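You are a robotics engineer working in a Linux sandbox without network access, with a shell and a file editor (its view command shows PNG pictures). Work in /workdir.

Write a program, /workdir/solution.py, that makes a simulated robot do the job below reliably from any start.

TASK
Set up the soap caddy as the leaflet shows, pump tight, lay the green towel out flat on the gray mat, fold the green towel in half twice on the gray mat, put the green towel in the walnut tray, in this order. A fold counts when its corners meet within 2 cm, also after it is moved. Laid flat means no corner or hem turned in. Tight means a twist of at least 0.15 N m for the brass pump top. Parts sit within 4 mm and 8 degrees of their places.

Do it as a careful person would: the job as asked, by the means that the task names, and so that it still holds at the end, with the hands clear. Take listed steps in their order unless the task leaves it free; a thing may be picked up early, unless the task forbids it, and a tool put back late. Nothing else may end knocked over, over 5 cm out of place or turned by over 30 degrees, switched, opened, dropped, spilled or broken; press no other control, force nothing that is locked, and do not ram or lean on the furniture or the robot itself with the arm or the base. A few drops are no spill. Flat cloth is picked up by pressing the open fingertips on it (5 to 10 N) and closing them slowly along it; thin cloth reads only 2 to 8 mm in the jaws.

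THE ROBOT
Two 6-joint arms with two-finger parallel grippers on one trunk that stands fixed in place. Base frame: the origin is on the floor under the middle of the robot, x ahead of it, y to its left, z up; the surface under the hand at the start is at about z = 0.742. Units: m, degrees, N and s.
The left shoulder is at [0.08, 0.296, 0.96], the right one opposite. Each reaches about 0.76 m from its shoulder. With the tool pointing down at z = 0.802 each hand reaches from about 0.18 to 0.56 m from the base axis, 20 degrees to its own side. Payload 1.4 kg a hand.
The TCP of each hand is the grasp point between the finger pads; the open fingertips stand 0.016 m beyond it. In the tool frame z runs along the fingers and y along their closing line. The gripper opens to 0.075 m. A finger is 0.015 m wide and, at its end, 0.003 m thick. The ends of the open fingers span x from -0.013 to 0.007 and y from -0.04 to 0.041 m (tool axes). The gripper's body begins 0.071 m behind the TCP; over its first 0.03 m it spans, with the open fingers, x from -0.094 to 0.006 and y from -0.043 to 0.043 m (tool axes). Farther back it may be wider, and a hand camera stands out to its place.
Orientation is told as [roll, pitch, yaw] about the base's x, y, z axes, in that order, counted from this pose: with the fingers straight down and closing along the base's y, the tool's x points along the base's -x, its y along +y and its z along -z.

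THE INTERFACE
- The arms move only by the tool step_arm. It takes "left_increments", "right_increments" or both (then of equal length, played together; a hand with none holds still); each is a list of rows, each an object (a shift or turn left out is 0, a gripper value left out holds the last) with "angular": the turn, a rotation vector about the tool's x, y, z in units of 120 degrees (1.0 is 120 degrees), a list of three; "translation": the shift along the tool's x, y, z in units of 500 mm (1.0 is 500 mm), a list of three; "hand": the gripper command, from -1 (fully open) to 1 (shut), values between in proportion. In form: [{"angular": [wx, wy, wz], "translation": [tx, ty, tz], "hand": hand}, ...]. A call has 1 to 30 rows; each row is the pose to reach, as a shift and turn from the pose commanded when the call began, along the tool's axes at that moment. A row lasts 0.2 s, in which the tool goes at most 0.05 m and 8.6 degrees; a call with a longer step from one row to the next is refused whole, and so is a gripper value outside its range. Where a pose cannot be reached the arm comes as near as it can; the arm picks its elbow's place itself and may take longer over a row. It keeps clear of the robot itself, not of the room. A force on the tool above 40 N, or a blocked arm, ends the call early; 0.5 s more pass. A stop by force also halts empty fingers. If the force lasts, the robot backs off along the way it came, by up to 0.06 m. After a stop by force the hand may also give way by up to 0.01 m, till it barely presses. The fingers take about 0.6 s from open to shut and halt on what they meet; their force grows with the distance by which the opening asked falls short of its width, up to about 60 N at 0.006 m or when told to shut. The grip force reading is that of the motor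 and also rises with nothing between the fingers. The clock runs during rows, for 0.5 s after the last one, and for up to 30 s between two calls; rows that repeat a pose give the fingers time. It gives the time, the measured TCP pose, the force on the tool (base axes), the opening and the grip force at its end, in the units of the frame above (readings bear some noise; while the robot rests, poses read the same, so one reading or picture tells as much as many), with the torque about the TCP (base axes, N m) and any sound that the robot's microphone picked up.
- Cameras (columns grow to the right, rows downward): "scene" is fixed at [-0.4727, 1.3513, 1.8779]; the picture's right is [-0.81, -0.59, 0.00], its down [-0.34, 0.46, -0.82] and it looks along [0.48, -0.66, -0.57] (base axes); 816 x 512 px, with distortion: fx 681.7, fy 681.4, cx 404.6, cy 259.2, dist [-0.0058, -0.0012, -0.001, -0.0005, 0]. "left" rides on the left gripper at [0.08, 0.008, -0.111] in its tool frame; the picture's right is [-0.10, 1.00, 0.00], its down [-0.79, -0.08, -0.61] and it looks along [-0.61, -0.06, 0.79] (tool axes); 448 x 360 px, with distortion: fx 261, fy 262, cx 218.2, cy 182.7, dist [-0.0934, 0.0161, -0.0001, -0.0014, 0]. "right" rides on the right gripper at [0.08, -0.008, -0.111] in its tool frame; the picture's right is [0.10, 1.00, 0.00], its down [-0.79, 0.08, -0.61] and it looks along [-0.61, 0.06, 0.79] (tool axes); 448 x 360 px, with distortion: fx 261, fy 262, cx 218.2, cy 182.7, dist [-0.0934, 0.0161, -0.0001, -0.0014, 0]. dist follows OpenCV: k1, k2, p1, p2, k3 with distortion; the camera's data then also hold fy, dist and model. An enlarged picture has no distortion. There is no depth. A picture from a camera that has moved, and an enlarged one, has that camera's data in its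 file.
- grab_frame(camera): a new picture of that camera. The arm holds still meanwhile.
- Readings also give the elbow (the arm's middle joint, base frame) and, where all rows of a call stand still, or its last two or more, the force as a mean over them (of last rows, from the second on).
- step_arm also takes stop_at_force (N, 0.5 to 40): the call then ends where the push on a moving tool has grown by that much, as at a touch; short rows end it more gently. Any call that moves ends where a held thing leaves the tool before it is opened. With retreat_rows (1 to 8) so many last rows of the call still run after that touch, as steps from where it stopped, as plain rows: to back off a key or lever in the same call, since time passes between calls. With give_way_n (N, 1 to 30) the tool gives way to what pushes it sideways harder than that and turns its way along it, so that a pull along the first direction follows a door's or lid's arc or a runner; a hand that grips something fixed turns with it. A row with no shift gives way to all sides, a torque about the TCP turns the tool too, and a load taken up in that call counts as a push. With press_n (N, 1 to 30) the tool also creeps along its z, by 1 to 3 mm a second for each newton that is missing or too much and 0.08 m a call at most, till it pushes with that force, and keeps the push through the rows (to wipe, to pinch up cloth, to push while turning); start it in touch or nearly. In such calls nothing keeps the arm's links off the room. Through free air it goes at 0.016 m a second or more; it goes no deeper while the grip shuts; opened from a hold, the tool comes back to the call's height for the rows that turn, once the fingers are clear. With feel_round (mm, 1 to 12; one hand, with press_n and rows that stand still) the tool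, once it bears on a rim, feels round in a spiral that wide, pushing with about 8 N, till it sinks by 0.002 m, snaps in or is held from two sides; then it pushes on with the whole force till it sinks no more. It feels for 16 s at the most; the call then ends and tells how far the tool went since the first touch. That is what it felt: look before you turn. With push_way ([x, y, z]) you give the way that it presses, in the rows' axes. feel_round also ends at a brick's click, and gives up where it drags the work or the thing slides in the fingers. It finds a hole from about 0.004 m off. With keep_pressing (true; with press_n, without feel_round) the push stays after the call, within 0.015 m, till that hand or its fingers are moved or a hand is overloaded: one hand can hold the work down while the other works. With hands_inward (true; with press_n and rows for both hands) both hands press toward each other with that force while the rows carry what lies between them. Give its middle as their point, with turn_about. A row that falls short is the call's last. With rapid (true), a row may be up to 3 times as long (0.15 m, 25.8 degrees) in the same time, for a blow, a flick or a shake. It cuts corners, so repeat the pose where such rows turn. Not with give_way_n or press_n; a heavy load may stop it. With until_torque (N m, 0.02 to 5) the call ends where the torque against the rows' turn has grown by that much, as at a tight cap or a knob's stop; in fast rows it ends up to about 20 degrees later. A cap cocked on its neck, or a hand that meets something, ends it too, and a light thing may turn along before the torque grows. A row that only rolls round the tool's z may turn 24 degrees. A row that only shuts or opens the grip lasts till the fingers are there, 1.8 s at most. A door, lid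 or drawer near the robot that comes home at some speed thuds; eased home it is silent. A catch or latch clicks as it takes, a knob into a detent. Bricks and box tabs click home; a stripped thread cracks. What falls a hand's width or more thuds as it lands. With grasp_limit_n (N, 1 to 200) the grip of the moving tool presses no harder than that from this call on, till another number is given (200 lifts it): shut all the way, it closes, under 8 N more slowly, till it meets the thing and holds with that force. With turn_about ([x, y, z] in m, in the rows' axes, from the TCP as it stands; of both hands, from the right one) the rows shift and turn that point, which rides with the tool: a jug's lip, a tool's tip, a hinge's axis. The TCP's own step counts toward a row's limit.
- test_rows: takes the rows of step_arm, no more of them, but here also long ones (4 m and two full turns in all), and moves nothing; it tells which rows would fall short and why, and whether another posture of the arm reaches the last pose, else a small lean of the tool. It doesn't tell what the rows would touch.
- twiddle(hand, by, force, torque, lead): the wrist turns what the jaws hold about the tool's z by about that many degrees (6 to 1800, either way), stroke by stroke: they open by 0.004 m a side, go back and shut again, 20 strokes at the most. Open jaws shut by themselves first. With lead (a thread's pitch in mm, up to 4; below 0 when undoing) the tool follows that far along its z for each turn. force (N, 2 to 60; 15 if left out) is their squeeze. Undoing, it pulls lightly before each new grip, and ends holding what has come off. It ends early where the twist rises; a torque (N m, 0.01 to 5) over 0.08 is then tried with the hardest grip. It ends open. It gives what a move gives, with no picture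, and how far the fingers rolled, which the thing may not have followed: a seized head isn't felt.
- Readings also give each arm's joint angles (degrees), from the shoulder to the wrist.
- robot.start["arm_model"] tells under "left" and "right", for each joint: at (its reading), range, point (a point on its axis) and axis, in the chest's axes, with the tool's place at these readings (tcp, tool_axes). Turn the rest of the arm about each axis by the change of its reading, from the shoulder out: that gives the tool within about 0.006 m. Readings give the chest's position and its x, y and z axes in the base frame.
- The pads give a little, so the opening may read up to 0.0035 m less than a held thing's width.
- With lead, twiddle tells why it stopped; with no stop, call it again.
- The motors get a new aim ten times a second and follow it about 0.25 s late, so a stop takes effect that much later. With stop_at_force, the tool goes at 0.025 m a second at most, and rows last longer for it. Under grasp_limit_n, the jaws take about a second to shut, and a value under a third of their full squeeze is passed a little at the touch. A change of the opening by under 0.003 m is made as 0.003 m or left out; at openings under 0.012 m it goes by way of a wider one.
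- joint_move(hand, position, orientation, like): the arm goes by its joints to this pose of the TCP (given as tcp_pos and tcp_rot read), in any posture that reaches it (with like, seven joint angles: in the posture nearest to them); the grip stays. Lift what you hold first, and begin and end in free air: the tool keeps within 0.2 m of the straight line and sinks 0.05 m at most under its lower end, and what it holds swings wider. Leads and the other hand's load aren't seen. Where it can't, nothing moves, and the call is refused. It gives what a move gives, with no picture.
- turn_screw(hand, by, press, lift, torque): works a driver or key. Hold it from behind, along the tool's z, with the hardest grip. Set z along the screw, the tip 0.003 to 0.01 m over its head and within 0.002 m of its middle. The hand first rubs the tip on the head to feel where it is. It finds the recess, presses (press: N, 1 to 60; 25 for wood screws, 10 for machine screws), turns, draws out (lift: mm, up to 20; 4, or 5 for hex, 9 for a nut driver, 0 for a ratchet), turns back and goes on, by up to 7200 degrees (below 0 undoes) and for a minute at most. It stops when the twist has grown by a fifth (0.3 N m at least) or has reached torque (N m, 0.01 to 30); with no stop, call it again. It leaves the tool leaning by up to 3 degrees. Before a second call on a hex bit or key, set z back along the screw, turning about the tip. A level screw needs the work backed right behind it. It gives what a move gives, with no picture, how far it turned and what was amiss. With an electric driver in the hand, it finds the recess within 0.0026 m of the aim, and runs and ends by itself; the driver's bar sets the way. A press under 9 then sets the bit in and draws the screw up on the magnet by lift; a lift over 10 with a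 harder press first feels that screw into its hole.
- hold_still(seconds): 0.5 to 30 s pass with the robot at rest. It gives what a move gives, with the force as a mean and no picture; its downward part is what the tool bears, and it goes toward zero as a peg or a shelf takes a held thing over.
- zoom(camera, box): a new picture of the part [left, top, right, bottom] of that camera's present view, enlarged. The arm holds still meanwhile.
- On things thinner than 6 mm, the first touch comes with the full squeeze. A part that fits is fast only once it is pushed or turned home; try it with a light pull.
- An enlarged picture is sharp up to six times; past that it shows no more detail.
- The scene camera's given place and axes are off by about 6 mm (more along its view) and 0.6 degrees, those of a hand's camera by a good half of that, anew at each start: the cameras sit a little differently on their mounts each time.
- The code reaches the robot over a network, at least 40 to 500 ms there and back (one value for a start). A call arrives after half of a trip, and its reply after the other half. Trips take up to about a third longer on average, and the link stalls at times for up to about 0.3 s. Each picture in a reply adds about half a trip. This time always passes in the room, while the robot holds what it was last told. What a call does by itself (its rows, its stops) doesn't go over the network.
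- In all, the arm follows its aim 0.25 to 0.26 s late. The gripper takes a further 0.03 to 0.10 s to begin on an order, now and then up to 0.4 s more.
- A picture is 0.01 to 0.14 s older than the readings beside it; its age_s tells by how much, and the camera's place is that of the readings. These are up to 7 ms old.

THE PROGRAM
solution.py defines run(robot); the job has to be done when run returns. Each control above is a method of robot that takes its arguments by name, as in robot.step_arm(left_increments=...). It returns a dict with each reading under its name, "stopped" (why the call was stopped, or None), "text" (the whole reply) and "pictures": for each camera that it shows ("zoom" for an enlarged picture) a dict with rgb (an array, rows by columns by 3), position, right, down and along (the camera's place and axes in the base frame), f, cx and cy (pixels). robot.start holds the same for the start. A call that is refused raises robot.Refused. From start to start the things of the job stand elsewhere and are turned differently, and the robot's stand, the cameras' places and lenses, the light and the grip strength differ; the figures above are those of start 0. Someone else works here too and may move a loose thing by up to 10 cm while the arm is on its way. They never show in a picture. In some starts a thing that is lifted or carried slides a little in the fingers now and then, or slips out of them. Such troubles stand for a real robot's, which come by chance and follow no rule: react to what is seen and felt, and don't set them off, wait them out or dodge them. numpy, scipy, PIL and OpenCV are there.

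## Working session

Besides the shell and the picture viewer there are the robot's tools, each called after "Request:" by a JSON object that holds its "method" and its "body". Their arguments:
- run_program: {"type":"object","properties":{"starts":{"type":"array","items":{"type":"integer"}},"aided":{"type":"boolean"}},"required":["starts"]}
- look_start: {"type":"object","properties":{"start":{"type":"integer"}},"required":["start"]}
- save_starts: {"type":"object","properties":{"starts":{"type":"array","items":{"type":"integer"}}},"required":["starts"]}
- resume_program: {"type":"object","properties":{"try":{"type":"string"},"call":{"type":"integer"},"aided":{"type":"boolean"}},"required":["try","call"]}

Start 0 reads:
clock: 0.0
left_tcp_pos: [0.313, 0.2407, 0.9602]
left_tcp_rot: [0.2, -0.1, -0.1]
left_contact_force: [0.2, 1.3, 1.4]
left_wrist_torque: [0.0, -0.05, -0.02]
left_grip_width: 0.075
left_gripper_force: 0.1
left_joint angles: [11.4, 6.8, 0.0, 101.9, 71.3, 90.2, 11.4]
left_elbow: [0.1098, 0.2899, 1.222]
right_tcp_pos: [0.2654, -0.0661, 0.9882]
right_tcp_rot: [-0.1, -0.3, 0.1]
right_contact_force: [-0.9, -0.6, -0.5]
right_wrist_torque: [-0.02, -0.01, -0.02]
right_grip_width: 0.075
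right_gripper_force: 0.1
right_joint angles: [43.3, 15.2, 0.0, 85.4, 79.3, 90.3, 43.2]
right_elbow: [0.1251, -0.239, 1.215]
chest position: [0.0, -0.0, 0.96]
chest axes: [[1.0, 0.0, 0.0], [0.0, 1.0, 0.0], [0.0, 0.0, 1.0]]
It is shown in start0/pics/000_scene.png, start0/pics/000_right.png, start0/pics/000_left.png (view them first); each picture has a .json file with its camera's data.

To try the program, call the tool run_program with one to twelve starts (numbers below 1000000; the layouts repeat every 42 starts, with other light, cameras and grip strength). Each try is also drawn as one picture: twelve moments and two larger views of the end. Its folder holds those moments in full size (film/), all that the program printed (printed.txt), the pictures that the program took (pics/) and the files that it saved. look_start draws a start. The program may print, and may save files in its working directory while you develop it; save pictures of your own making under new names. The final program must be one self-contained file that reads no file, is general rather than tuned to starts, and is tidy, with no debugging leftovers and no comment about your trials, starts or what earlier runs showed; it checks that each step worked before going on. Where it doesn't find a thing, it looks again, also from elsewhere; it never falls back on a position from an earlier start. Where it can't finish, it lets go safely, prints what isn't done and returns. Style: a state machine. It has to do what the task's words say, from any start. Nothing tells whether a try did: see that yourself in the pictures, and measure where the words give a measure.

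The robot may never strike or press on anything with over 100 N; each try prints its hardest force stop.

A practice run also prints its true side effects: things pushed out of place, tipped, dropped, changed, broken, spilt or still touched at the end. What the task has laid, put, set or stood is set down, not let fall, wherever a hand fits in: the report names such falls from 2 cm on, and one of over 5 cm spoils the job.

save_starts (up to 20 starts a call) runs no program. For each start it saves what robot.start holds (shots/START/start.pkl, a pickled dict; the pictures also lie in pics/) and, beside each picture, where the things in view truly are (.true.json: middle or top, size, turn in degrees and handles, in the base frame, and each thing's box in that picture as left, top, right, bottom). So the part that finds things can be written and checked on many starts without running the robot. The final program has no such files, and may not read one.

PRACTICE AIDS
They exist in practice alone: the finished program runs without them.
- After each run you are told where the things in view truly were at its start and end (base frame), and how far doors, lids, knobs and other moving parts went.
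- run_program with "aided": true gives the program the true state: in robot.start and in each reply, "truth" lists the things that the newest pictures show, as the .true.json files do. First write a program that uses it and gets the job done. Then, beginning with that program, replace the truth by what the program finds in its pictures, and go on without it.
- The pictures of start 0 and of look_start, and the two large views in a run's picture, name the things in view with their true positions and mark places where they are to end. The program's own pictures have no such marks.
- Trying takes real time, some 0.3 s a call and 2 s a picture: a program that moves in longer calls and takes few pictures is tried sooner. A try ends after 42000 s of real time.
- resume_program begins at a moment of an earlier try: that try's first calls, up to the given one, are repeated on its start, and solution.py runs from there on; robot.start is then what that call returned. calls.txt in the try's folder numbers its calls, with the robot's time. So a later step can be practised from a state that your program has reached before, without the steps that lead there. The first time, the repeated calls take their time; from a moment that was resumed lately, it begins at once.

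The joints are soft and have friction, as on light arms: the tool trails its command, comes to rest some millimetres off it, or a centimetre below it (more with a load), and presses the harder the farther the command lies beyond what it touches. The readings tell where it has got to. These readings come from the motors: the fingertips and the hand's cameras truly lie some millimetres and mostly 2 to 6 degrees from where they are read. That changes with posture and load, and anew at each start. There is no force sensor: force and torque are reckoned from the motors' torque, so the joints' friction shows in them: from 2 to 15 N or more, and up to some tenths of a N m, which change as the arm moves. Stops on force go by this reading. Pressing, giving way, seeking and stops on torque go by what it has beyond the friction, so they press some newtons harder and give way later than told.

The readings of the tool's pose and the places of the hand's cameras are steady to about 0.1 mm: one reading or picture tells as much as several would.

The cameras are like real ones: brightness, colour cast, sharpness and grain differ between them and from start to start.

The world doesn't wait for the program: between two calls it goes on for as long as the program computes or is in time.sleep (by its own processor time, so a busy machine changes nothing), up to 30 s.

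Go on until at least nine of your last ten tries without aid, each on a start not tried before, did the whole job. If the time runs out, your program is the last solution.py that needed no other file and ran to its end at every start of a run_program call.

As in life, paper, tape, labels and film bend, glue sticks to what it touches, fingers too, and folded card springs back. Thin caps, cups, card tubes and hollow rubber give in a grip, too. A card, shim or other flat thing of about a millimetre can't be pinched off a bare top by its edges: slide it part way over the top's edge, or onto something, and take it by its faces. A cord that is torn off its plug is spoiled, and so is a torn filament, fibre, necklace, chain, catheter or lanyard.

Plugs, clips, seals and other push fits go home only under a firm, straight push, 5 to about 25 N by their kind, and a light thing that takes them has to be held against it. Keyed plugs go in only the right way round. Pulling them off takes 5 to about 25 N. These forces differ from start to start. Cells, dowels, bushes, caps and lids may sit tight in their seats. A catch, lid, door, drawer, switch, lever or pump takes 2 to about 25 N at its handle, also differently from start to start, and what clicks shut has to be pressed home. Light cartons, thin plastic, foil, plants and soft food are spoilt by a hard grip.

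```bash
cd /workdir; ls -laR . | head -60; cat start0/pics/*.json; nproc; free -g; python3 -c "import cv2, numpy, scipy; print(cv2.__version__, numpy.__version__, scipy.__version__)"
```

```text
.:
total 16
drwxr-xr-x  4 agent agent 4096 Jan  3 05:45 .
drwxr-xr-x 22 root  root  4096 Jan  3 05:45 ..
drwxr-xr-x  2 agent agent 4096 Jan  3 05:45 pics
drwxr-xr-x  3 agent agent 4096 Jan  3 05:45 start0

./pics:
total 8
drwxr-xr-x 2 agent agent 4096 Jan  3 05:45 .
drwxr-xr-x 4 agent agent 4096 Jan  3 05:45 ..

./start0:
total 12
drwxr-xr-x 3 agent agent 4096 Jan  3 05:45 .
drwxr-xr-x 4 agent agent 4096 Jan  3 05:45 ..
drwxr-xr-x 2 agent agent 4096 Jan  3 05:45 pics

./start0/pics:
total 1024
drwxr-xr-x 2 agent agent   4096 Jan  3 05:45 .
drwxr-xr-x 3 agent agent   4096 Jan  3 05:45 ..
-rw-r--r-- 1 agent agent    277 Jan  1  1970 000_left.json
-rw-r--r-- 1 agent agent 259092 Jan  1  1970 000_left.png
-rw-r--r-- 1 agent agent    278 Jan  1  1970 000_right.json
-rw-r--r-- 1 agent agent 227339 Jan  1  1970 000_right.png
-rw-r--r-- 1 agent agent    280 Jan  1  1970 000_scene.json
-rw-r--r-- 1 agent agent 533025 Jan  1  1970 000_scene.png
{"position": [0.2323, 0.2496, 1.0726], "right": [0.0989, 0.9951, 0.0037], "down": [0.7859, -0.0805, 0.6131], "along": [0.6104, -0.0577, -0.79], "f": 261.0, "cx": 218.2, "cy": 182.7, "fy": 262.0, "dist": [-0.0934, 0.0161, -0.0001, -0.0014, 0], "model": "radial", "age_s": 0.032}{"position": [0.1854, -0.0734, 1.0992], "right": [-0.0991, 0.995, -0.0028], "down": [0.7837, 0.0798, 0.616], "along": [0.6132, 0.0588, -0.7877], "f": 261.0, "cx": 218.2, "cy": 182.7, "fy": 262.0, "dist": [-0.0934, 0.0161, -0.0001, -0.0014, 0], "model": "radial", "age_s": 0.041}{"position": [-0.4727, 1.3513, 1.8779], "right": [-0.8083, -0.5888, 0.0], "down": [-0.3361, 0.4613, -0.8211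], "along": [0.4835, -0.6637, -0.5708], "f": 681.7, "cx": 404.6, "cy": 259.2, "fy": 681.4, "dist": [-0.0058, -0.0012, -0.001, -0.0005, 0], "model": "radial", "age_s": 0.049}2
               total        used        free      shared  buff/cache   available
Mem:               3           0           3           0           0           3
Swap:              0           0           0
4.12.0 2.3.5 1.16.1
```

View /workdir/start0/pics/000_scene.png

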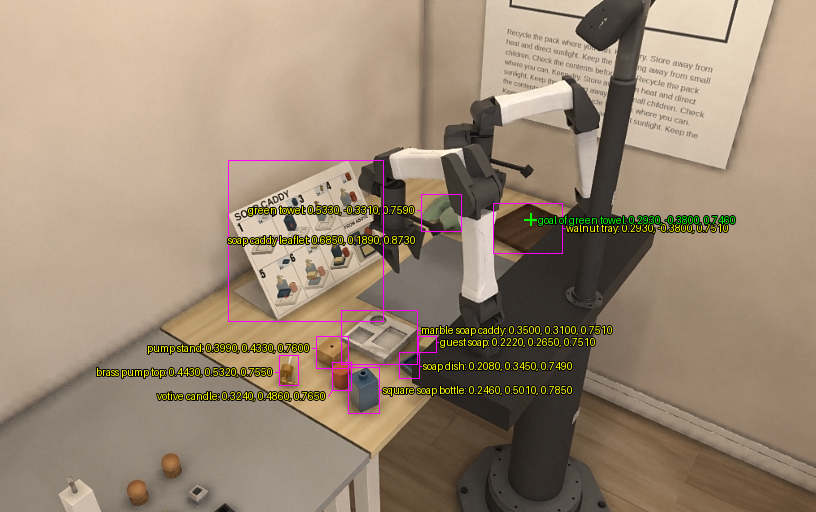

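View /workdir/start0/pics/000_right.png

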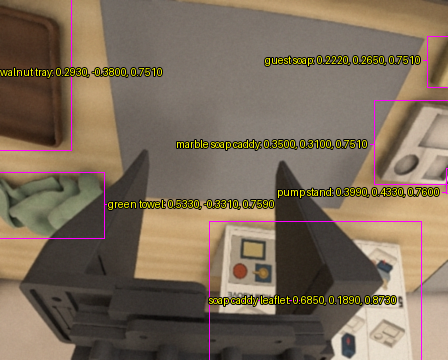

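View /workdir/start0/pics/000_left.png

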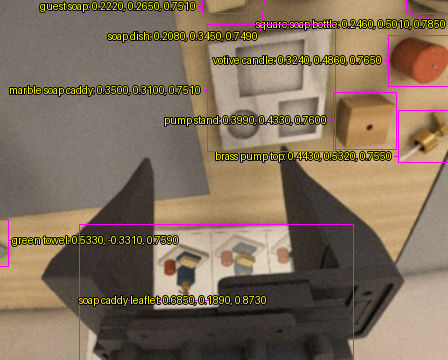

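Request:
{"method": "save_starts", "body": {"starts": [0,1,2,3,4,5,6,7,8,9,10,11,12,13,14,15,16,17,18,19]}}

```text
shots/0: start.pkl, pics/000_scene.true.json, pics/000_right.true.json, pics/000_left.true.json
shots/1: start.pkl, pics/000_scene.true.json, pics/000_right.true.json, pics/000_left.true.json
shots/2: start.pkl, pics/000_scene.true.json, pics/000_right.true.json, pics/000_left.true.json
shots/3: start.pkl, pics/000_scene.true.json, pics/000_right.true.json, pics/000_left.true.json
shots/4: start.pkl, pics/000_scene.true.json, pics/000_right.true.json, pics/000_left.true.json
shots/5: start.pkl, pics/000_scene.true.json, pics/000_right.true.json, pics/000_left.true.json
shots/6: start.pkl, pics/000_scene.true.json, pics/000_right.true.json, pics/000_left.true.json
shots/7: start.pkl, pics/000_scene.true.json, pics/000_right.true.json, pics/000_left.true.json
shots/8: start.pkl, pics/000_scene.true.json, pics/000_right.true.json, pics/000_left.true.json
shots/9: start.pkl, pics/000_scene.true.json, pics/000_right.true.json, pics/000_left.true.json
shots/10: start.pkl, pics/000_scene.true.json, pics/000_right.true.json, pics/000_left.true.json
shots/11: start.pkl, pics/000_scene.true.json, pics/000_right.true.json, pics/000_left.true.json
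shots/12: start.pkl, pics/000_scene.true.json, pics/000_right.true.json, pics/000_left.true.json
shots/13: start.pkl, pics/000_scene.true.json, pics/000_right.true.json, pics/000_left.true.json
shots/14: start.pkl, pics/000_scene.true.json, pics/000_right.true.json, pics/000_left.true.json
shots/15: start.pkl, pics/000_scene.true.json, pics/000_right.true.json, pics/000_left.true.json
shots/16: start.pkl, pics/000_scene.true.json, pics/000_right.true.json, pics/000_left.true.json
shots/17: start.pkl, pics/000_scene.true.json, pics/000_right.true.json, pics/000_left.true.json
shots/18: start.pkl, pics/000_scene.true.json, pics/000_right.true.json, pics/000_left.true.json
shots/19: start.pkl, pics/000_scene.true.json, pics/000_right.true.json, pics/000_left.true.json
```

Request:
{"method": "look_start", "body": {"start": 1}}

```text
clock: 0.0
left_tcp_pos: [0.19, 0.5237, 0.959]
left_tcp_rot: [0.7, 0.2, 0.1]
left_contact_force: [-0.4, 0.0, 0.3]
left_wrist_torque: [-0.01, 0.03, -0.02]
left_grip_width: 0.0749
left_gripper_force: 0.0
left_joint angles: [-51.8, 2.3, 0.0, 107.1, 70.3, 90.6, -51.7]
left_elbow: [0.0789, 0.324, 1.2238]
right_tcp_pos: [0.2723, -0.0091, 0.9616]
right_tcp_rot: [0.6, 0.0, 0.3]
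right_contact_force: [0.3, 0.7, -0.2]
right_wrist_torque: [0.0, -0.01, 0.03]
right_grip_width: 0.0749
right_gripper_force: 0.1
right_joint angles: [48.5, 25.5, 0.0, 77.4, 76.6, 89.6, 48.2]
right_elbow: [0.149, -0.2, 1.1979]
chest position: [0.0002, -0.0001, 0.9601]
chest axes: [[1.0, 0.0, 0.0], [0.0, 1.0, 0.0], [0.0, 0.0, 1.0]]
pictures: runs/002_start1/pics/000_scene.png, runs/002_start1/pics/000_right.png, runs/002_start1/pics/000_left.png
```

```bash
cd /workdir; ls shots/0 shots/0/pics; cat shots/0/pics/000_scene.true.json; echo; cat shots/1/pics/000_scene.true.json; python3 -c "
import pickle
d=pickle.load(open('shots/0/start.pkl','rb'))
for k,v in d.items():
    if k=='pictures':
        for c,p in v.items(): print(c,{a:(b if a!='rgb' else b.shape) for a,b in p.items()})
    else: print(k,v)
"
```

```text
shots/0:
pics
start.pkl

shots/0/pics:
000_left.json
000_left.png
000_left.true.json
000_right.json
000_right.png
000_right.true.json
000_scene.json
000_scene.png
000_scene.true.json
{"time_s": 0.0, "things": [{"name": "square soap bottle", "centre": [0.246, 0.501, 0.785], "size": [0.05, 0.05, 0.09], "yaw": -20.0, "tilt": 0, "foot_top_z": [0.74, 0.83], "box": [348, 367, 379, 413]}, {"name": "votive candle", "centre": [0.324, 0.486, 0.765], "size": [0.042, 0.042, 0.05], "yaw": -176.0, "tilt": 0, "foot_top_z": [0.74, 0.79], "box": [332, 362, 351, 390]}, {"name": "soap dish", "centre": [0.208, 0.345, 0.749], "size": [0.076, 0.056, 0.018], "yaw": -14.0, "tilt": 0, "foot_top_z": [0.74, 0.758], "box": [399, 352, 419, 378]}, {"name": "guest soap", "centre": [0.222, 0.265, 0.751], "size": [0.06, 0.04, 0.022], "yaw": 6.0, "tilt": 0, "foot_top_z": [0.74, 0.762], "box": [418, 336, 436, 352]}, {"name": "brass pump top", "centre": [0.443, 0.532, 0.755], "size": [0.048, 0.03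, 0.081], "yaw": -149.0, "tilt": 101, "foot_top_z": [0.728, 0.782], "box": [279, 355, 298, 385]}, {"name": "green towel", "centre": [0.533, -0.331, 0.759], "corners": [[0.599, -0.24, 0.743], [0.469, -0.242, 0.772], [0.478, -0.446, 0.755], [0.602, -0.425, 0.754]], "top_z": 0.796, "own_corners": [[0.515, -0.233, 0.743], [0.481, -0.344, 0.743], [0.479, -0.415, 0.763], [0.588, -0.232, 0.743]], "lies_open": 0.34, "box": [421, 194, 461, 231]}, {"name": "gray mat", "top": [0.355, 0.005, 0.742], "size": [0.41, 0.31], "yaw": -90.0}, {"name": "walnut tray", "top": [0.293, -0.38, 0.746], "size": [0.218, 0.168], "yaw": -101.0}, {"name": "marble soap caddy", "centre": [0.35, 0.31, 0.751], "size": [0.136, 0.136, 0.022], "yaw": -90.0, "tilt": 0, "foot_top_z": [0.74, 0.762], "box": [341, 310, 417, 364]}, {"name": "pump stand", "centre": [0.399, 0.433, 0.76], "size": [0.056, 0.056, 0.04], "yaw": -90.0, "tilt": 0, "foot_top_z": [0.74, 0.78], "box": [316, 336, 348, 368]}, {"name": "soap caddy leaflet", "centre": [0.685, 0.189, 0.873], "size": [0.42, 0.193, 0.265], "yaw": -96.0, "tilt": 0, "foot_top_z": [0.74, 1.005], "box": [228, 160, 383, 321]}, {"name": "walnut tray", "centre": [0.293, -0.38, 0.751], "size": [0.23, 0.18, 0.022], "yaw": -101.0, "tilt": 0, "foot_top_z": [0.74, 0.762], "box": [493, 203, 562, 253]}]}
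{"time_s": 0.0, "things": [{"name": "square soap bottle", "centre": [0.24, 0.562, 0.785], "size": [0.05, 0.05, 0.09], "yaw": -21.0, "tilt": 0, "foot_top_z": [0.74, 0.83], "box": [345, 339, 392, 409]}, {"name": "votive candle", "centre": [0.496, 0.535, 0.765], "size": [0.042, 0.042, 0.05], "yaw": 24.0, "tilt": 0, "foot_top_z": [0.74, 0.79], "box": [243, 328, 269, 364]}, {"name": "soap dish", "centre": [0.223, 0.466, 0.749], "size": [0.076, 0.056, 0.018], "yaw": -1.0, "tilt": 0, "foot_top_z": [0.74, 0.758], "box": [392, 361, 444, 393]}, {"name": "guest soap", "centre": [0.225, 0.319, 0.751], "size": [0.06, 0.04, 0.022], "yaw": -9.0, "tilt": 0, "foot_top_z": [0.74, 0.762], "box": [440, 337, 479, 361]}, {"name": "brass pump top", "centre": [0.388, 0.576, 0.755], "size": [0.048, 0.03, 0.081], "yaw": 40.0, "tilt": 101, "foot_top_z": [0.728, 0.782], "box": [274, 359, 303, 380]}, {"name": "green towel", "centre": [0.541, -0.3, 0.759], "corners": [[0.515, -0.2, 0.744], [0.451, -0.382, 0.746], [0.573, -0.399, 0.758], [0.636, -0.223, 0.743]], "top_z": 0.797, "own_corners": [[0.568, -0.215, 0.743], [0.485, -0.288, 0.743], [0.476, -0.343, 0.78], [0.636, -0.223, 0.743]], "lies_open": 0.33, "box": [425, 247, 514, 275]}, {"name": "gray mat", "top": [0.355, 0.055, 0.742], "size": [0.41, 0.31], "yaw": -90.0}, {"name": "pump stand", "centre": [0.399, 0.483, 0.76], "size": [0.056, 0.056, 0.04], "yaw": -90.0, "tilt": 0, "foot_top_z": [0.74, 0.78], "box": [296, 332, 344, 371]}, {"name": "marble soap caddy", "centre": [0.35, 0.36, 0.751], "size": [0.136, 0.136, 0.022], "yaw": -90.0, "tilt": 0, "foot_top_z": [0.74, 0.762], "box": [339, 321, 439, 365]}, {"name": "walnut tray", "centre": [0.27, -0.325, 0.751], "size": [0.23, 0.18, 0.022], "yaw": -97.0, "tilt": 0, "foot_top_z": [0.74, 0.762], "box":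 [516, 266, 539, 282]}]}stopped None
text clock: 0.0
left_tcp_pos: [0.313, 0.2407, 0.9602]
left_tcp_rot: [0.2, -0.1, -0.1]
left_contact_force: [0.2, 1.3, 1.4]
left_wrist_torque: [0.0, -0.05, -0.02]
left_grip_width: 0.075
left_gripper_force: 0.1
left_joint angles: [11.4, 6.8, 0.0, 101.9, 71.3, 90.2, 11.4]
left_elbow: [0.1098, 0.2899, 1.222]
right_tcp_pos: [0.2654, -0.0661, 0.9882]
right_tcp_rot: [-0.1, -0.3, 0.1]
right_contact_force: [-0.9, -0.6, -0.5]
right_wrist_torque: [-0.02, -0.01, -0.02]
right_grip_width: 0.075
right_gripper_force: 0.1
right_joint angles: [43.3, 15.2, 0.0, 85.4, 79.3, 90.3, 43.2]
right_elbow: [0.1251, -0.239, 1.215]
chest position: [0.0, -0.0, 0.96]
chest axes: [[1.0, 0.0, 0.0], [0.0, 1.0, 0.0], [0.0, 0.0, 1.0]]
clock 0.0
left_tcp_pos [0.313, 0.2407, 0.9602]
left_tcp_rot [0.2, -0.1, -0.1]
left_contact_force [0.2, 1.3, 1.4]
left_wrist_torque [0.0, -0.05, -0.02]
left_grip_width 0.075
left_gripper_force 0.1
left_joint angles [11.4, 6.8, 0.0, 101.9, 71.3, 90.2, 11.4]
left_elbow [0.1098, 0.2899, 1.222]
right_tcp_pos [0.2654, -0.0661, 0.9882]
right_tcp_rot [-0.1, -0.3, 0.1]
right_contact_force [-0.9, -0.6, -0.5]
right_wrist_torque [-0.02, -0.01, -0.02]
right_grip_width 0.075
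right_gripper_force 0.1
right_joint angles [43.3, 15.2, 0.0, 85.4, 79.3, 90.3, 43.2]
right_elbow [0.1251, -0.239, 1.215]
chest position [0.0, -0.0, 0.96]
chest axes [[1.0, 0.0, 0.0], [0.0, 1.0, 0.0], [0.0, 0.0, 1.0]]
scene {'position': array([-0.4727,  1.3513,  1.8779]), 'right': array([-0.8083, -0.5888,  0.    ]), 'down': array([-0.3361,  0.4613, -0.8211]), 'along': array([ 0.4835, -0.6637, -0.5708]), 'f': 681.7, 'cx': 404.6, 'cy': 259.2, 'fy': 681.4, 'dist': array([-0.0058, -0.0012, -0.001 , -0.0005,  0.    ]), 'model': 'radial', 'age_s': 0.049, 'rgb': (512, 816, 3)}
right {'position': array([ 0.1854, -0.0734,  1.0992]), 'right': array([-0.0991,  0.995 , -0.0028]), 'down': array([0.7837, 0.0798, 0.616 ]), 'along': array([ 0.6132,  0.0588, -0.7877]), 'f': 261.0, 'cx': 218.2, 'cy': 182.7, 'fy': 262.0, 'dist': array([-0.0934,  0.0161, -0.0001, -0.0014,  0.    ]), 'model': 'radial', 'age_s': 0.041, 'rgb': (360, 448, 3)}
left {'position': array([0.2323, 0.2496, 1.0726]), 'right': array([0.0989, 0.9951, 0.0037]), 'down': array([ 0.7859, -0.0805,  0.6131]), 'along': array([ 0.6104, -0.0577, -0.79  ]), 'f': 261.0, 'cx': 218.2, 'cy': 182.7, 'fy': 262.0, 'dist': array([-0.0934,  0.0161, -0.0001, -0.0014,  0.    ]), 'model': 'radial', 'age_s': 0.032, 'rgb': (360, 448, 3)}
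arm_model {'left': {'at': [11.43, 6.79, 0.0, 101.86, 71.26, 90.22, 11.35], 'range': [[-148.0, 173.0], [-88.0, 118.0], [0.0, 0.0], [2.0, 175.0], [-88.0, 88.0], [2.0, 178.0], [-118.0, 118.0]], 'point': [[0.06, 0.3, -0.0409], [0.0796, 0.296, 0.0], [0.0796, 0.296, 0.0], [0.1102, 0.2898, 0.2622], [0.3565, 0.24, 0.2406], [0.3954, 0.2322, 0.1667], [0.3567, 0.2402, 0.1313]], 'axis': [[0.0, 0.0, -1.0], [0.1981, 0.9802, 0.0], [0.0, 0.0, 0.0], [0.1981, 0.9802, 0.0], [0.1981, 0.9802, 0.0], [0.9802, -0.1981, 0.0015], [-0.0023, -0.0035, 1.0]], 'slides': [False, False, False, False, False, False, False], 'tcp': [0.313, 0.2407, 0.0002], 'tool_axes': [[-1.0, 0.0013, -0.0023], [0.0013, 1.0, 0.0035], [0.0023, 0.0035, -1.0]]}, 'right': {'at': [43.33, 15.23, 0.0, 85.37, 79.25, 90.31, 43.22], 'range': [[-148.0, 173.0], [-88.0, 118.0], [0.0, 0.0], [2.0, 175.0], [-88.0, 88.0], [2.0, 178.0], [-118.0, 118.0]], 'point': [[0.06, -0.3, -0.0409], [0.0745, -0.2863, 0.0], [0.0745, -0.2863, 0.0], [0.125, -0.2387, 0.2547], [0.3082, -0.0659, 0.2687], [0.3371, -0.0386, 0.1948], [0.3085, -0.0658, 0.1594]], 'axis': [[0.0, 0.0, 1.0], [-0.6862, 0.7274, 0.0], [0.0, 0.0, 0.0], [-0.6862, 0.7274, 0.0], [-0.6862, 0.7274, 0.0], [-0.7274, -0.6862, -0.0027], [0.0057, -0.0021, -1.0]], 'slides': [False, False, False, False, False, False, False], 'tcp': [0.2653, -0.0662, 0.0281], 'tool_axes': [[-1.0, -0.0019, -0.0057], [-0.0019, 1.0, -0.0022], [0.0057, -0.0021, -1.0]]}}
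```

View /workdir/runs/002_start1/pics/000_scene.png

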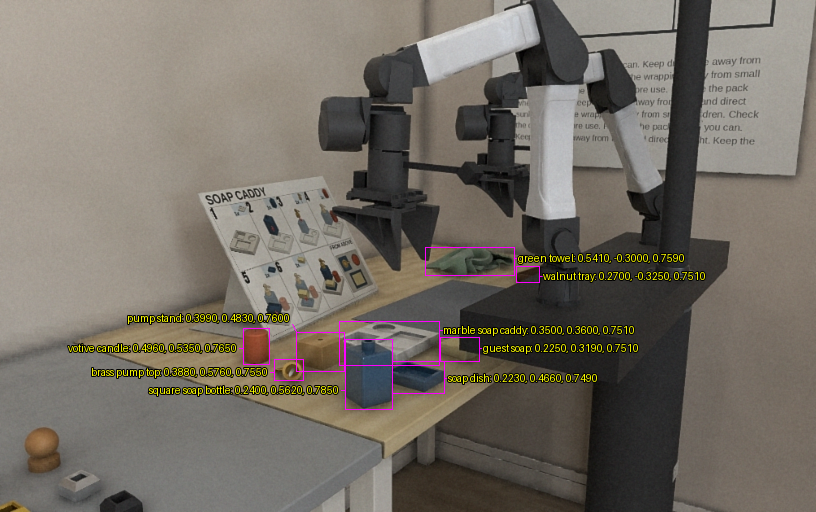

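```bash
cd /workdir; mkdir -p dev; cat > dev/sheet.py <<'E'
import pickle, numpy as np, cv2, json
for k in range(0,20,6):
    ims=[]
    for s in range(k,min(k+6,20)):
        d=pickle.load(open(f'shots/{s}/start.pkl','rb'))
        im=d['pictures']['scene']['rgb'][:,:,::-1].copy()
        cv2.putText(im,str(s),(10,30),0,1,(0,0,255),2)
        ims.append(im)
    while len(ims)<6: ims.append(np.zeros_like(ims[0]))
    cv2.imwrite(f'dev/sheet{k}.png',np.vstack([np.hstack(ims[i:i+2]) for i in (0,2,4)]))
for s in range(20):
    d=pickle.load(open(f'shots/{s}/start.pkl','rb'))
    p=d['pictures']['scene']
    print('---',s,p['position'],p['f'],p['rgb'].shape,d['left_tcp_pos'],d['right_tcp_pos'],d['chest position'], d['pictures']['left']['f'],d['pictures']['left']['rgb'].shape)
    seen={}
    for c in ('scene','left','right'):
        for t in json.load(open(f'shots/{s}/pics/000_{c}.true.json'))['things']:
            seen[t['name']+('top' if 'top' in t else '')]=t
    for n,t in sorted(seen.items()):
        print('   ',n,t.get('centre',t.get('top')),t.get('size'),t.get('yaw'),t.get('tilt'),t.get('lies_open',''))
E
python3 dev/sheet.py
```

```text
--- 0 [-0.4727  1.3513  1.8779] 681.7 (512, 816, 3) [0.313, 0.2407, 0.9602] [0.2654, -0.0661, 0.9882] [0.0, -0.0, 0.96] 261.0 (360, 448, 3)
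    brass pump top [0.443, 0.532, 0.755] [0.048, 0.03, 0.081] -149.0 101 
    gray mattop [0.355, 0.005, 0.742] [0.41, 0.31] -90.0 None 
    green towel [0.533, -0.331, 0.759] None None None 0.34
    guest soap [0.222, 0.265, 0.751] [0.06, 0.04, 0.022] 6.0 0 
    marble soap caddy [0.35, 0.31, 0.751] [0.136, 0.136, 0.022] -90.0 0 
    pump stand [0.399, 0.433, 0.76] [0.056, 0.056, 0.04] -90.0 0 
    soap caddy leaflet [0.685, 0.189, 0.873] [0.42, 0.193, 0.265] -96.0 0 
    soap dish [0.208, 0.345, 0.749] [0.076, 0.056, 0.018] -14.0 0 
    square soap bottle [0.246, 0.501, 0.785] [0.05, 0.05, 0.09] -20.0 0 
    votive candle [0.324, 0.486, 0.765] [0.042, 0.042, 0.05] -176.0 0 
    walnut tray [0.293, -0.38, 0.751] [0.23, 0.18, 0.022] -101.0 0 
    walnut traytop [0.293, -0.38, 0.746] [0.218, 0.168] -101.0 None 
--- 1 [-0.3161  1.3007  1.1404] 681.7 (512, 816, 3) [0.19, 0.5237, 0.959] [0.2723, -0.0091, 0.9616] [0.0002, -0.0001, 0.9601] 261.0 (360, 448, 3)
    brass pump top [0.388, 0.576, 0.755] [0.048, 0.03, 0.081] 40.0 101 
    gray mattop [0.355, 0.055, 0.742] [0.41, 0.31] -90.0 None 
    green towel [0.541, -0.3, 0.759] None None None 0.33
    guest soap [0.225, 0.319, 0.751] [0.06, 0.04, 0.022] -9.0 0 
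    marble soap caddy [0.35, 0.36, 0.751] [0.136, 0.136, 0.022] -90.0 0 
    pump stand [0.399, 0.483, 0.76] [0.056, 0.056, 0.04] -90.0 0 
    soap dish [0.223, 0.466, 0.749] [0.076, 0.056, 0.018] -1.0 0 
    square soap bottle [0.24, 0.562, 0.785] [0.05, 0.05, 0.09] -21.0 0 
    votive candle [0.496, 0.535, 0.765] [0.042, 0.042, 0.05] 24.0 0 
    walnut tray [0.27, -0.325, 0.751] [0.23, 0.18, 0.022] -97.0 0 
--- 2 [-0.111  -0.3391  1.7687] 513.5 (512, 816, 3) [0.2495, 0.5923, 0.9607] [0.2714, -0.0212, 0.9617] [0.0001, 0.0001, 0.96] 261.0 (360, 448, 3)
    brass pump top [0.537, 0.58, 0.755] [0.048, 0.03, 0.081] -14.0 101 
    gray mattop [0.405, 0.055, 0.742] [0.41, 0.31] -90.0 None 
    green towel [0.565, -0.304, 0.76] None None None 0.36
    guest soap [0.265, 0.345, 0.751] [0.06, 0.04, 0.022] 9.0 0 
    marble soap caddy [0.4, 0.36, 0.751] [0.136, 0.136, 0.022] -90.0 0 
    pump stand [0.474, 0.529, 0.76] [0.056, 0.056, 0.04] -98.0 0 
    soap dish [0.296, 0.512, 0.749] [0.076, 0.056, 0.018] -178.0 0 
    square soap bottle [0.558, 0.449, 0.785] [0.05, 0.05, 0.09] -113.0 0 
    votive candle [0.386, 0.5, 0.765] [0.042, 0.042, 0.05] 49.0 0 
    walnut tray [0.352, -0.334, 0.751] [0.23, 0.18, 0.022] -107.0 0 
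    walnut traytop [0.352, -0.334, 0.746] [0.218, 0.168] -107.0 None 
--- 3 [ 0.0972 -0.1803  1.8713] 408.3 (512, 816, 3) [0.1634, 0.5447, 1.0026] [0.2714, 0.0083, 0.9616] [0.0001, -0.0001, 0.96] 261.0 (360, 448, 3)
    brass pump top [0.533, 0.527, 0.784] [0.048, 0.03, 0.081] -17.0 0 
    gray mattop [0.355, 0.105, 0.742] [0.41, 0.31] -90.0 None 
    green towel [0.538, -0.296, 0.76] None None None 0.38
    guest soap [0.205, 0.641, 0.751] [0.06, 0.04, 0.022] 151.0 0 
    marble soap caddy [0.35, 0.41, 0.751] [0.136, 0.136, 0.022] -90.0 0 
    pump stand [0.524, 0.53, 0.76] [0.056, 0.056, 0.04] -107.0 0 
    soap dish [0.413, 0.559, 0.749] [0.076, 0.056, 0.018] -70.0 0 
    square soap bottle [0.317, 0.604, 0.785] [0.05, 0.05, 0.09] -43.0 0 
    votive candle [0.236, 0.513, 0.765] [0.042, 0.042, 0.05] -90.0 0 
    walnut tray [0.301, -0.278, 0.751] [0.23, 0.18, 0.022] -105.0 0 
    walnut traytop [0.301, -0.278, 0.746] [0.218, 0.168] -105.0 None 
--- 4 [-0.2985  1.1199  1.6392] 681.7 (512, 816, 3) [0.3317, 0.3111, 0.9963] [0.2714, 0.014, 0.9614] [0.0001, 0.0, 0.9599] 261.0 (360, 448, 3)
    brass pump top [0.55, 0.603, 0.755] [0.048, 0.03, 0.081] -77.0 101 
    gray mattop [0.405, 0.105, 0.742] [0.41, 0.31] -90.0 None 
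    green towel [0.556, -0.275, 0.763] None None None 0.34
    guest soap [0.263, 0.375, 0.751] [0.06, 0.04, 0.022] -1.0 0 
    marble soap caddy [0.4, 0.41, 0.751] [0.136, 0.136, 0.022] -90.0 0 
    pump stand [0.449, 0.533, 0.76] [0.056, 0.056, 0.04] -90.0 0 
    soap caddy leaflet [0.718, 0.323, 0.873] [0.42, 0.193, 0.265] -90.0 0 
    soap dish [0.336, 0.527, 0.749] [0.076, 0.056, 0.018] 6.0 0 
    square soap bottle [0.349, 0.62, 0.785] [0.05, 0.05, 0.09] 114.0 0 
    votive candle [0.246, 0.445, 0.765] [0.042, 0.042, 0.05] -106.0 0 
    walnut tray [0.311, -0.254, 0.751] [0.23, 0.18, 0.022] -87.0 0 
    walnut traytop [0.311, -0.254, 0.746] [0.218, 0.168] -87.0 None 
--- 5 [-0.5785  1.581   2.1556] 681.7 (512, 816, 3) [0.2403, 0.4878, 0.961] [0.2552, -0.1009, 1.0045] [-0.0001, -0.0001, 0.9599] 261.0 (360, 448, 3)
    brass pump top [0.701, 0.358, 0.755] [0.048, 0.03, 0.081] -171.0 101 
    gray mattop [0.505, 0.005, 0.742] [0.41, 0.31] -90.0 None 
    green towel [0.707, -0.348, 0.759] None None None 0.32
    guest soap [0.365, 0.246, 0.751] [0.06, 0.04, 0.022] 7.0 0 
    marble soap caddy [0.5, 0.31, 0.751] [0.136, 0.136, 0.022] -90.0 0 
    pump stand [0.549, 0.433, 0.76] [0.056, 0.056, 0.04] -90.0 0 
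    soap dish [0.349, 0.428, 0.749] [0.076, 0.056, 0.018] 1.0 0 
    square soap bottle [0.437, 0.489, 0.785] [0.05, 0.05, 0.09] 96.0 0 
    votive candle [0.353, 0.336, 0.765] [0.042, 0.042, 0.05] -108.0 0 
    walnut tray [0.417, -0.347, 0.751] [0.23, 0.18, 0.022] -83.0 0 
    walnut traytop [0.417, -0.347, 0.746] [0.218, 0.168] -83.0 None 
--- 6 [0.3108 0.8287 1.4736] 503.1 (512, 816, 3) [0.2484, 0.4825, 1.0163] [0.3222, -0.0892, 0.9613] [0.0, -0.0, 0.9599] 261.0 (360, 448, 3)
    brass pump top [0.604, 0.356, 0.755] [0.048, 0.03, 0.081] 89.0 101 
    gray mattop [0.455, -0.045, 0.742] [0.41, 0.31] -90.0 None 
    green towel [0.676, -0.356, 0.758] None None None 0.34
    guest soap [0.304, 0.243, 0.751] [0.06, 0.04, 0.022] 4.0 0 
    marble soap caddy [0.45, 0.26, 0.751] [0.136, 0.136, 0.022] -90.0 0 
    pump stand [0.499, 0.383, 0.76] [0.056, 0.056, 0.04] -90.0 0 
    soap dish [0.449, 0.487, 0.749] [0.076, 0.056, 0.018] -90.0 0 
    square soap bottle [0.59, 0.431, 0.785] [0.05, 0.05, 0.09] 78.0 0 
    votive candle [0.354, 0.499, 0.765] [0.042, 0.042, 0.05] -143.0 0 
    walnut tray [0.397, -0.414, 0.751] [0.23, 0.18, 0.022] -88.0 0 
    walnut traytop [0.397, -0.414, 0.746] [0.218, 0.168] -88.0 None 
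--- 7 [ 0.1373 -0.1794  1.8775] 429.9 (512, 816, 3) [0.2067, 0.5171, 0.9594] [0.2713, -0.0063, 0.9614] [0.0001, -0.0001, 0.96] 261.0 (360, 448, 3)
    brass pump top [0.532, 0.561, 0.755] [0.048, 0.03, 0.081] 84.0 101 
    gray mattop [0.405, 0.055, 0.742] [0.41, 0.31] -90.0 None 
    green towel [0.551, -0.354, 0.759] None None None 0.38
    guest soap [0.278, 0.317, 0.751] [0.06, 0.04, 0.022] 11.0 0 
    marble soap caddy [0.4, 0.36, 0.751] [0.136, 0.136, 0.022] -90.0 0 
    pump stand [0.449, 0.483, 0.76] [0.056, 0.056, 0.04] -90.0 0 
    soap dish [0.609, 0.463, 0.749] [0.076, 0.056, 0.018] -26.0 0 
    square soap bottle [0.35, 0.591, 0.785] [0.05, 0.05, 0.09] 141.0 0 
    votive candle [0.368, 0.501, 0.765] [0.042, 0.042, 0.05] 34.0 0 
    walnut tray [0.375, -0.311, 0.751] [0.23, 0.18, 0.022] -90.0 0 
    walnut traytop [0.375, -0.311, 0.746] [0.218, 0.168] -90.0 None 
--- 8 [0.1751 0.8176 1.6102] 464.7 (512, 816, 3) [0.2341, 0.499, 0.9593] [0.3162, -0.1077, 0.9613] [-0.0001, 0.0001, 0.9599] 261.0 (360, 448, 3)
    brass pump top [0.513, 0.38, 0.755] [0.048, 0.03, 0.081] -4.0 101 
    gray mattop [0.355, 0.005, 0.742] [0.41, 0.31] -90.0 None 
    green towel [0.505, -0.375, 0.759] None None None 0.31
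    guest soap [0.22, 0.306, 0.751] [0.06, 0.04, 0.022] -3.0 0 
    marble soap caddy [0.35, 0.31, 0.751] [0.136, 0.136, 0.022] -90.0 0 
    pump stand [0.399, 0.433, 0.76] [0.056, 0.056, 0.04] -90.0 0 
    soap dish [0.22, 0.403, 0.749] [0.076, 0.056, 0.018] 9.0 0 
    square soap bottle [0.229, 0.538, 0.785] [0.05, 0.05, 0.09] 28.0 0 
    votive candle [0.473, 0.274, 0.765] [0.042, 0.042, 0.05] 50.0 0 
    walnut tray [0.29, -0.381, 0.751] [0.23, 0.18, 0.022] -78.0 0 
    walnut traytop [0.29, -0.381, 0.746] [0.218, 0.168] -78.0 None 
--- 9 [0.0468 0.8788 1.5714] 623.6 (512, 816, 3) [0.2894, 0.2704, 1.0014] [0.2688, -0.0378, 1.0004] [0.0, -0.0002, 0.96] 261.0 (360, 448, 3)
    brass pump top [0.562, 0.42, 0.755] [0.048, 0.03, 0.081] -134.0 101 
    gray mattop [0.355, 0.055, 0.742] [0.41, 0.31] -90.0 None 
    green towel [0.539, -0.334, 0.758] None None None 0.34
    guest soap [0.229, 0.332, 0.751] [0.06, 0.04, 0.022] -1.0 0 
    marble soap caddy [0.35, 0.36, 0.751] [0.136, 0.136, 0.022] -90.0 0 
    pump stand [0.399, 0.483, 0.76] [0.056, 0.056, 0.04] -90.0 0 
    soap caddy leaflet [0.657, 0.119, 0.873] [0.42, 0.193, 0.265] -87.0 0 
    soap dish [0.207, 0.407, 0.749] [0.076, 0.056, 0.018] -7.0 0 
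    square soap bottle [0.284, 0.532, 0.785] [0.05, 0.05, 0.09] 97.0 0 
    votive candle [0.537, 0.582, 0.765] [0.042, 0.042, 0.05] 111.0 0 
    walnut tray [0.296, -0.329, 0.751] [0.23, 0.18, 0.022] -89.0 0 
    walnut traytop [0.296, -0.329, 0.746] [0.218, 0.168] -89.0 None 
--- 10 [-0.2402  1.3675  2.0782] 681.7 (512, 816, 3) [0.196, 0.6205, 0.9599] [0.2716, 0.0028, 0.9616] [-0.0, -0.0001, 0.96] 261.0 (360, 448, 3)
    brass pump top [0.294, 0.533, 0.755] [0.048, 0.03, 0.081] 3.0 101 
    gray mattop [0.355, 0.105, 0.742] [0.41, 0.31] -90.0 None 
    green towel [0.573, -0.275, 0.758] None None None 0.39
    guest soap [0.228, 0.404, 0.751] [0.06, 0.04, 0.022] 6.0 0 
    marble soap caddy [0.35, 0.41, 0.751] [0.136, 0.136, 0.022] -90.0 0 
    pump stand [0.399, 0.533, 0.76] [0.056, 0.056, 0.04] -90.0 0 
    soap dish [0.221, 0.541, 0.749] [0.076, 0.056, 0.018] 107.0 0 
    square soap bottle [0.33, 0.628, 0.785] [0.05, 0.05, 0.09] -167.0 0 
    votive candle [0.52, 0.59, 0.765] [0.042, 0.042, 0.05] -70.0 0 
    walnut tray [0.287, -0.288, 0.751] [0.23, 0.18, 0.022] -101.0 0 
    walnut traytop [0.287, -0.288, 0.746] [0.218, 0.168] -101.0 None 
--- 11 [0.1095 1.2048 1.7378] 681.7 (512, 816, 3) [0.1832, 0.5273, 0.9586] [0.2729, 0.0173, 0.9608] [0.0, 0.0002, 0.9601] 261.0 (360, 448, 3)
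    brass pump top [0.479, 0.624, 0.755] [0.048, 0.03, 0.081] 40.0 101 
    gray mattop [0.455, 0.105, 0.742] [0.41, 0.31] -90.0 None 
    green towel [0.613, -0.298, 0.758] None None None 0.34
    guest soap [0.319, 0.368, 0.751] [0.06, 0.04, 0.022] -10.0 0 
    marble soap caddy [0.45, 0.41, 0.751] [0.136, 0.136, 0.022] -90.0 0 
    pump stand [0.499, 0.533, 0.76] [0.056, 0.056, 0.04] -90.0 0 
    soap dish [0.307, 0.554, 0.749] [0.076, 0.056, 0.018] -1.0 0 
    square soap bottle [0.358, 0.628, 0.785] [0.05, 0.05, 0.09] 11.0 0 
    votive candle [0.301, 0.439, 0.765] [0.042, 0.042, 0.05] -65.0 0 
    walnut tray [0.376, -0.259, 0.751] [0.23, 0.18, 0.022] -88.0 0 
    walnut traytop [0.376, -0.259, 0.746] [0.218, 0.168] -88.0 None 
--- 12 [ 0.1035 -0.0299  1.9022] 552.8 (512, 816, 3) [0.2185, 0.4982, 1.0196] [0.2704, -0.041, 0.9608] [-0.0001, -0.0, 0.96] 261.0 (360, 448, 3)
    brass pump top [0.537, 0.399, 0.755] [0.048, 0.03, 0.081] -71.0 101 
    gray mattop [0.405, 0.005, 0.742] [0.41, 0.31] -90.0 None 
    green towel [0.565, -0.361, 0.759] None None None 0.33
    guest soap [0.282, 0.282, 0.751] [0.06, 0.04, 0.022] 7.0 0 
    marble soap caddy [0.4, 0.31, 0.751] [0.136, 0.136, 0.022] -90.0 0 
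    pump stand [0.449, 0.433, 0.76] [0.056, 0.056, 0.04] -90.0 0 
    soap dish [0.311, 0.437, 0.749] [0.076, 0.056, 0.018] 2.0 0 
    square soap bottle [0.434, 0.527, 0.785] [0.05, 0.05, 0.09] -43.0 0 
    votive candle [0.262, 0.546, 0.765] [0.042, 0.042, 0.05] 106.0 0 
    walnut tray [0.321, -0.353, 0.751] [0.23, 0.18, 0.022] -96.0 0 
    walnut traytop [0.321, -0.353, 0.746] [0.218, 0.168] -96.0 None 
--- 13 [-0.5014  1.0522  2.2091] 681.7 (512, 816, 3) [0.325, 0.2239, 0.9843] [0.2688, -0.0507, 0.9876] [0.0001, 0.0, 0.96] 261.0 (360, 448, 3)
    brass pump top [0.482, 0.531, 0.755] [0.048, 0.03, 0.081] 74.0 101 
    gray mattop [0.355, 0.005, 0.742] [0.41, 0.31] -90.0 None 
    green towel [0.498, -0.399, 0.76] None None None 0.38
    guest soap [0.213, 0.266, 0.751] [0.06, 0.04, 0.022] 0.0 0 
    marble soap caddy [0.35, 0.31, 0.751] [0.136, 0.136, 0.022] -90.0 0 
    pump stand [0.399, 0.433, 0.76] [0.056, 0.056, 0.04] -90.0 0 
    soap caddy leaflet [0.644, 0.254, 0.873] [0.42, 0.193, 0.265] -88.0 0 
    soap dish [0.214, 0.417, 0.749] [0.076, 0.056, 0.018] 7.0 0 
    square soap bottle [0.278, 0.509, 0.785] [0.05, 0.05, 0.09] -14.0 0 
    votive candle [0.227, 0.325, 0.765] [0.042, 0.042, 0.05] -94.0 0 
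    walnut tray [0.279, -0.35, 0.751] [0.23, 0.18, 0.022] -87.0 0 
    walnut traytop [0.279, -0.35, 0.746] [0.218, 0.168] -87.0 None 
--- 14 [ 0.0693 -0.0271  1.8676] 678.8 (512, 816, 3) [0.2402, 0.4918, 0.9598] [0.2641, -0.0704, 1.0132] [-0.0002, -0.0001, 0.9599] 261.0 (360, 448, 3)
    brass pump top [0.431, 0.54, 0.755] [0.048, 0.03, 0.081] 115.0 101 
    gray mattop [0.505, 0.005, 0.742] [0.41, 0.31] -90.0 None 
    green towel [0.664, -0.381, 0.759] None None None 0.37
    guest soap [0.369, 0.264, 0.751] [0.06, 0.04, 0.022] -4.0 0 
    marble soap caddy [0.5, 0.31, 0.751] [0.136, 0.136, 0.022] -90.0 0 
    pump stand [0.549, 0.433, 0.76] [0.056, 0.056, 0.04] -90.0 0 
    soap dish [0.423, 0.425, 0.749] [0.076, 0.056, 0.018] -4.0 0 
    square soap bottle [0.646, 0.379, 0.785] [0.05, 0.05, 0.09] 95.0 0 
    votive candle [0.345, 0.326, 0.765] [0.042, 0.042, 0.05] -92.0 0 
    walnut tray [0.457, -0.381, 0.751] [0.23, 0.18, 0.022] -82.0 0 
    walnut traytop [0.457, -0.381, 0.746] [0.218, 0.168] -82.0 None 
--- 15 [-0.2913  1.2499  1.9439] 681.7 (512, 816, 3) [0.2413, 0.4925, 0.9598] [0.26, -0.0862, 0.996] [-0.0, 0.0, 0.9598] 261.0 (360, 448, 3)
    brass pump top [0.642, 0.376, 0.757] [0.048, 0.03, 0.081] -52.0 101 
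    gray mattop [0.505, 0.005, 0.742] [0.41, 0.31] -90.0 None 
    green towel [0.644, -0.403, 0.76] None None None 0.35
    guest soap [0.379, 0.26, 0.751] [0.06, 0.04, 0.022] 2.0 0 
    marble soap caddy [0.5, 0.31, 0.751] [0.136, 0.136, 0.022] -90.0 0 
    soap dish [0.395, 0.423, 0.749] [0.076, 0.056, 0.018] 3.0 0 
    square soap bottle [0.415, 0.508, 0.785] [0.05, 0.05, 0.09] -51.0 0 
    votive candle [0.362, 0.348, 0.765] [0.042, 0.042, 0.05] -99.0 0 
    walnut tray [0.433, -0.364, 0.751] [0.23, 0.18, 0.022] -105.0 0 
    walnut traytop [0.433, -0.364, 0.746] [0.218, 0.168] -105.0 None 
--- 16 [-0.0441 -0.3562  2.1705] 639.6 (512, 816, 3) [0.2722, 0.5765, 0.962] [0.2723, -0.0303, 0.9613] [-0.0, 0.0, 0.9601] 261.0 (360, 448, 3)
    brass pump top [0.402, 0.5, 0.755] [0.048, 0.03, 0.081] -92.0 101 
    gray mattop [0.355, 0.005, 0.742] [0.41, 0.31] -90.0 None 
    green towel [0.526, -0.365, 0.759] None None None 0.33
    guest soap [0.233, 0.264, 0.751] [0.06, 0.04, 0.022] 4.0 0 
    marble soap caddy [0.35, 0.31, 0.751] [0.136, 0.136, 0.022] -90.0 0 
    pump stand [0.399, 0.433, 0.76] [0.056, 0.056, 0.04] -90.0 0 
    soap dish [0.262, 0.429, 0.749] [0.076, 0.056, 0.018] 0.0 0 
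    square soap bottle [0.261, 0.52, 0.785] [0.05, 0.05, 0.09] 173.0 0 
    votive candle [0.226, 0.331, 0.765] [0.042, 0.042, 0.05] -90.0 0 
    walnut tray [0.312, -0.375, 0.751] [0.23, 0.18, 0.022] -92.0 0 
    walnut traytop [0.312, -0.375, 0.746] [0.218, 0.168] -92.0 None 
--- 17 [0.0889 0.3564 1.8941] 461.9 (512, 816, 3) [0.255, 0.3021, 1.0123] [0.2727, 0.0032, 0.9624] [0.0, -0.0, 0.96] 261.0 (360, 448, 3)
    brass pump top [0.587, 0.44, 0.755] [0.048, 0.03, 0.081] -32.0 101 
    gray mattop [0.355, 0.105, 0.742] [0.41, 0.31] -90.0 None 
    green towel [0.57, -0.236, 0.759] None None None 0.34
    guest soap [0.299, 0.638, 0.751] [0.06, 0.04, 0.022] -103.0 0 
    marble soap caddy [0.35, 0.41, 0.751] [0.136, 0.136, 0.022] -90.0 0 
    pump stand [0.399, 0.533, 0.76] [0.056, 0.056, 0.04] -90.0 0 
    soap dish [0.237, 0.533, 0.749] [0.076, 0.056, 0.018] 9.0 0 
    square soap bottle [0.389, 0.646, 0.785] [0.05, 0.05, 0.09] -32.0 0 
    votive candle [0.196, 0.365, 0.765] [0.042, 0.042, 0.05] -81.0 0 
    walnut tray [0.268, -0.268, 0.751] [0.23, 0.18, 0.022] -96.0 0 
    walnut traytop [0.268, -0.268, 0.746] [0.218, 0.168] -96.0 None 
--- 18 [0.1248 0.0274 1.9505] 520.3 (512, 816, 3) [0.2658, 0.4627, 1.0024] [0.2974, -0.1504, 1.0065] [-0.0001, -0.0001, 0.9601] 261.0 (360, 448, 3)
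    brass pump top [0.583, 0.416, 0.755] [0.048, 0.03, 0.081] 161.0 101 
    gray mattop [0.405, -0.095, 0.742] [0.41, 0.31] -90.0 None 
    green towel [0.57, -0.463, 0.759] None None None 0.32
    guest soap [0.262, 0.396, 0.751] [0.06, 0.04, 0.022] -85.0 0 
    marble soap caddy [0.4, 0.21, 0.751] [0.136, 0.136, 0.022] -90.0 0 
    pump stand [0.449, 0.333, 0.76] [0.056, 0.056, 0.04] -90.0 0 
    soap dish [0.268, 0.3, 0.749] [0.076, 0.056, 0.018] 11.0 0 
    square soap bottle [0.585, 0.305, 0.785] [0.05, 0.05, 0.09] 82.0 0 
    votive candle [0.371, 0.324, 0.765] [0.042, 0.042, 0.05] 12.0 0 
    walnut tray [0.319, -0.463, 0.751] [0.23, 0.18, 0.022] -85.0 0 
    walnut traytop [0.319, -0.463, 0.746] [0.218, 0.168] -85.0 None 
--- 19 [0.1131 0.9855 1.5151] 568.8 (512, 816, 3) [0.2537, 0.3011, 0.9598] [0.2718, -0.0018, 0.9614] [0.0001, -0.0002, 0.96] 261.0 (360, 448, 3)
    brass pump top [0.351, 0.57, 0.759] [0.048, 0.03, 0.081] -7.0 101 
    gray mattop [0.355, 0.155, 0.742] [0.41, 0.31] -90.0 None 
    green towel [0.53, -0.187, 0.762] None None None 0.33
    guest soap [0.236, 0.412, 0.751] [0.06, 0.04, 0.022] 1.0 0 
    marble soap caddy [0.35, 0.46, 0.751] [0.136, 0.136, 0.022] -90.0 0 
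    pump stand [0.399, 0.583, 0.76] [0.056, 0.056, 0.04] -90.0 0 
    soap dish [0.206, 0.536, 0.749] [0.076, 0.056, 0.018] 12.0 0 
    square soap bottle [0.176, 0.631, 0.785] [0.05, 0.05, 0.09] 9.0 0 
    votive candle [0.294, 0.575, 0.765] [0.042, 0.042, 0.05] 88.0 0 
    walnut tray [0.294, -0.233, 0.751] [0.23, 0.18, 0.022] -74.0 0 
    walnut traytop [0.294, -0.233, 0.746] [0.218, 0.168] -74.0 None 
```

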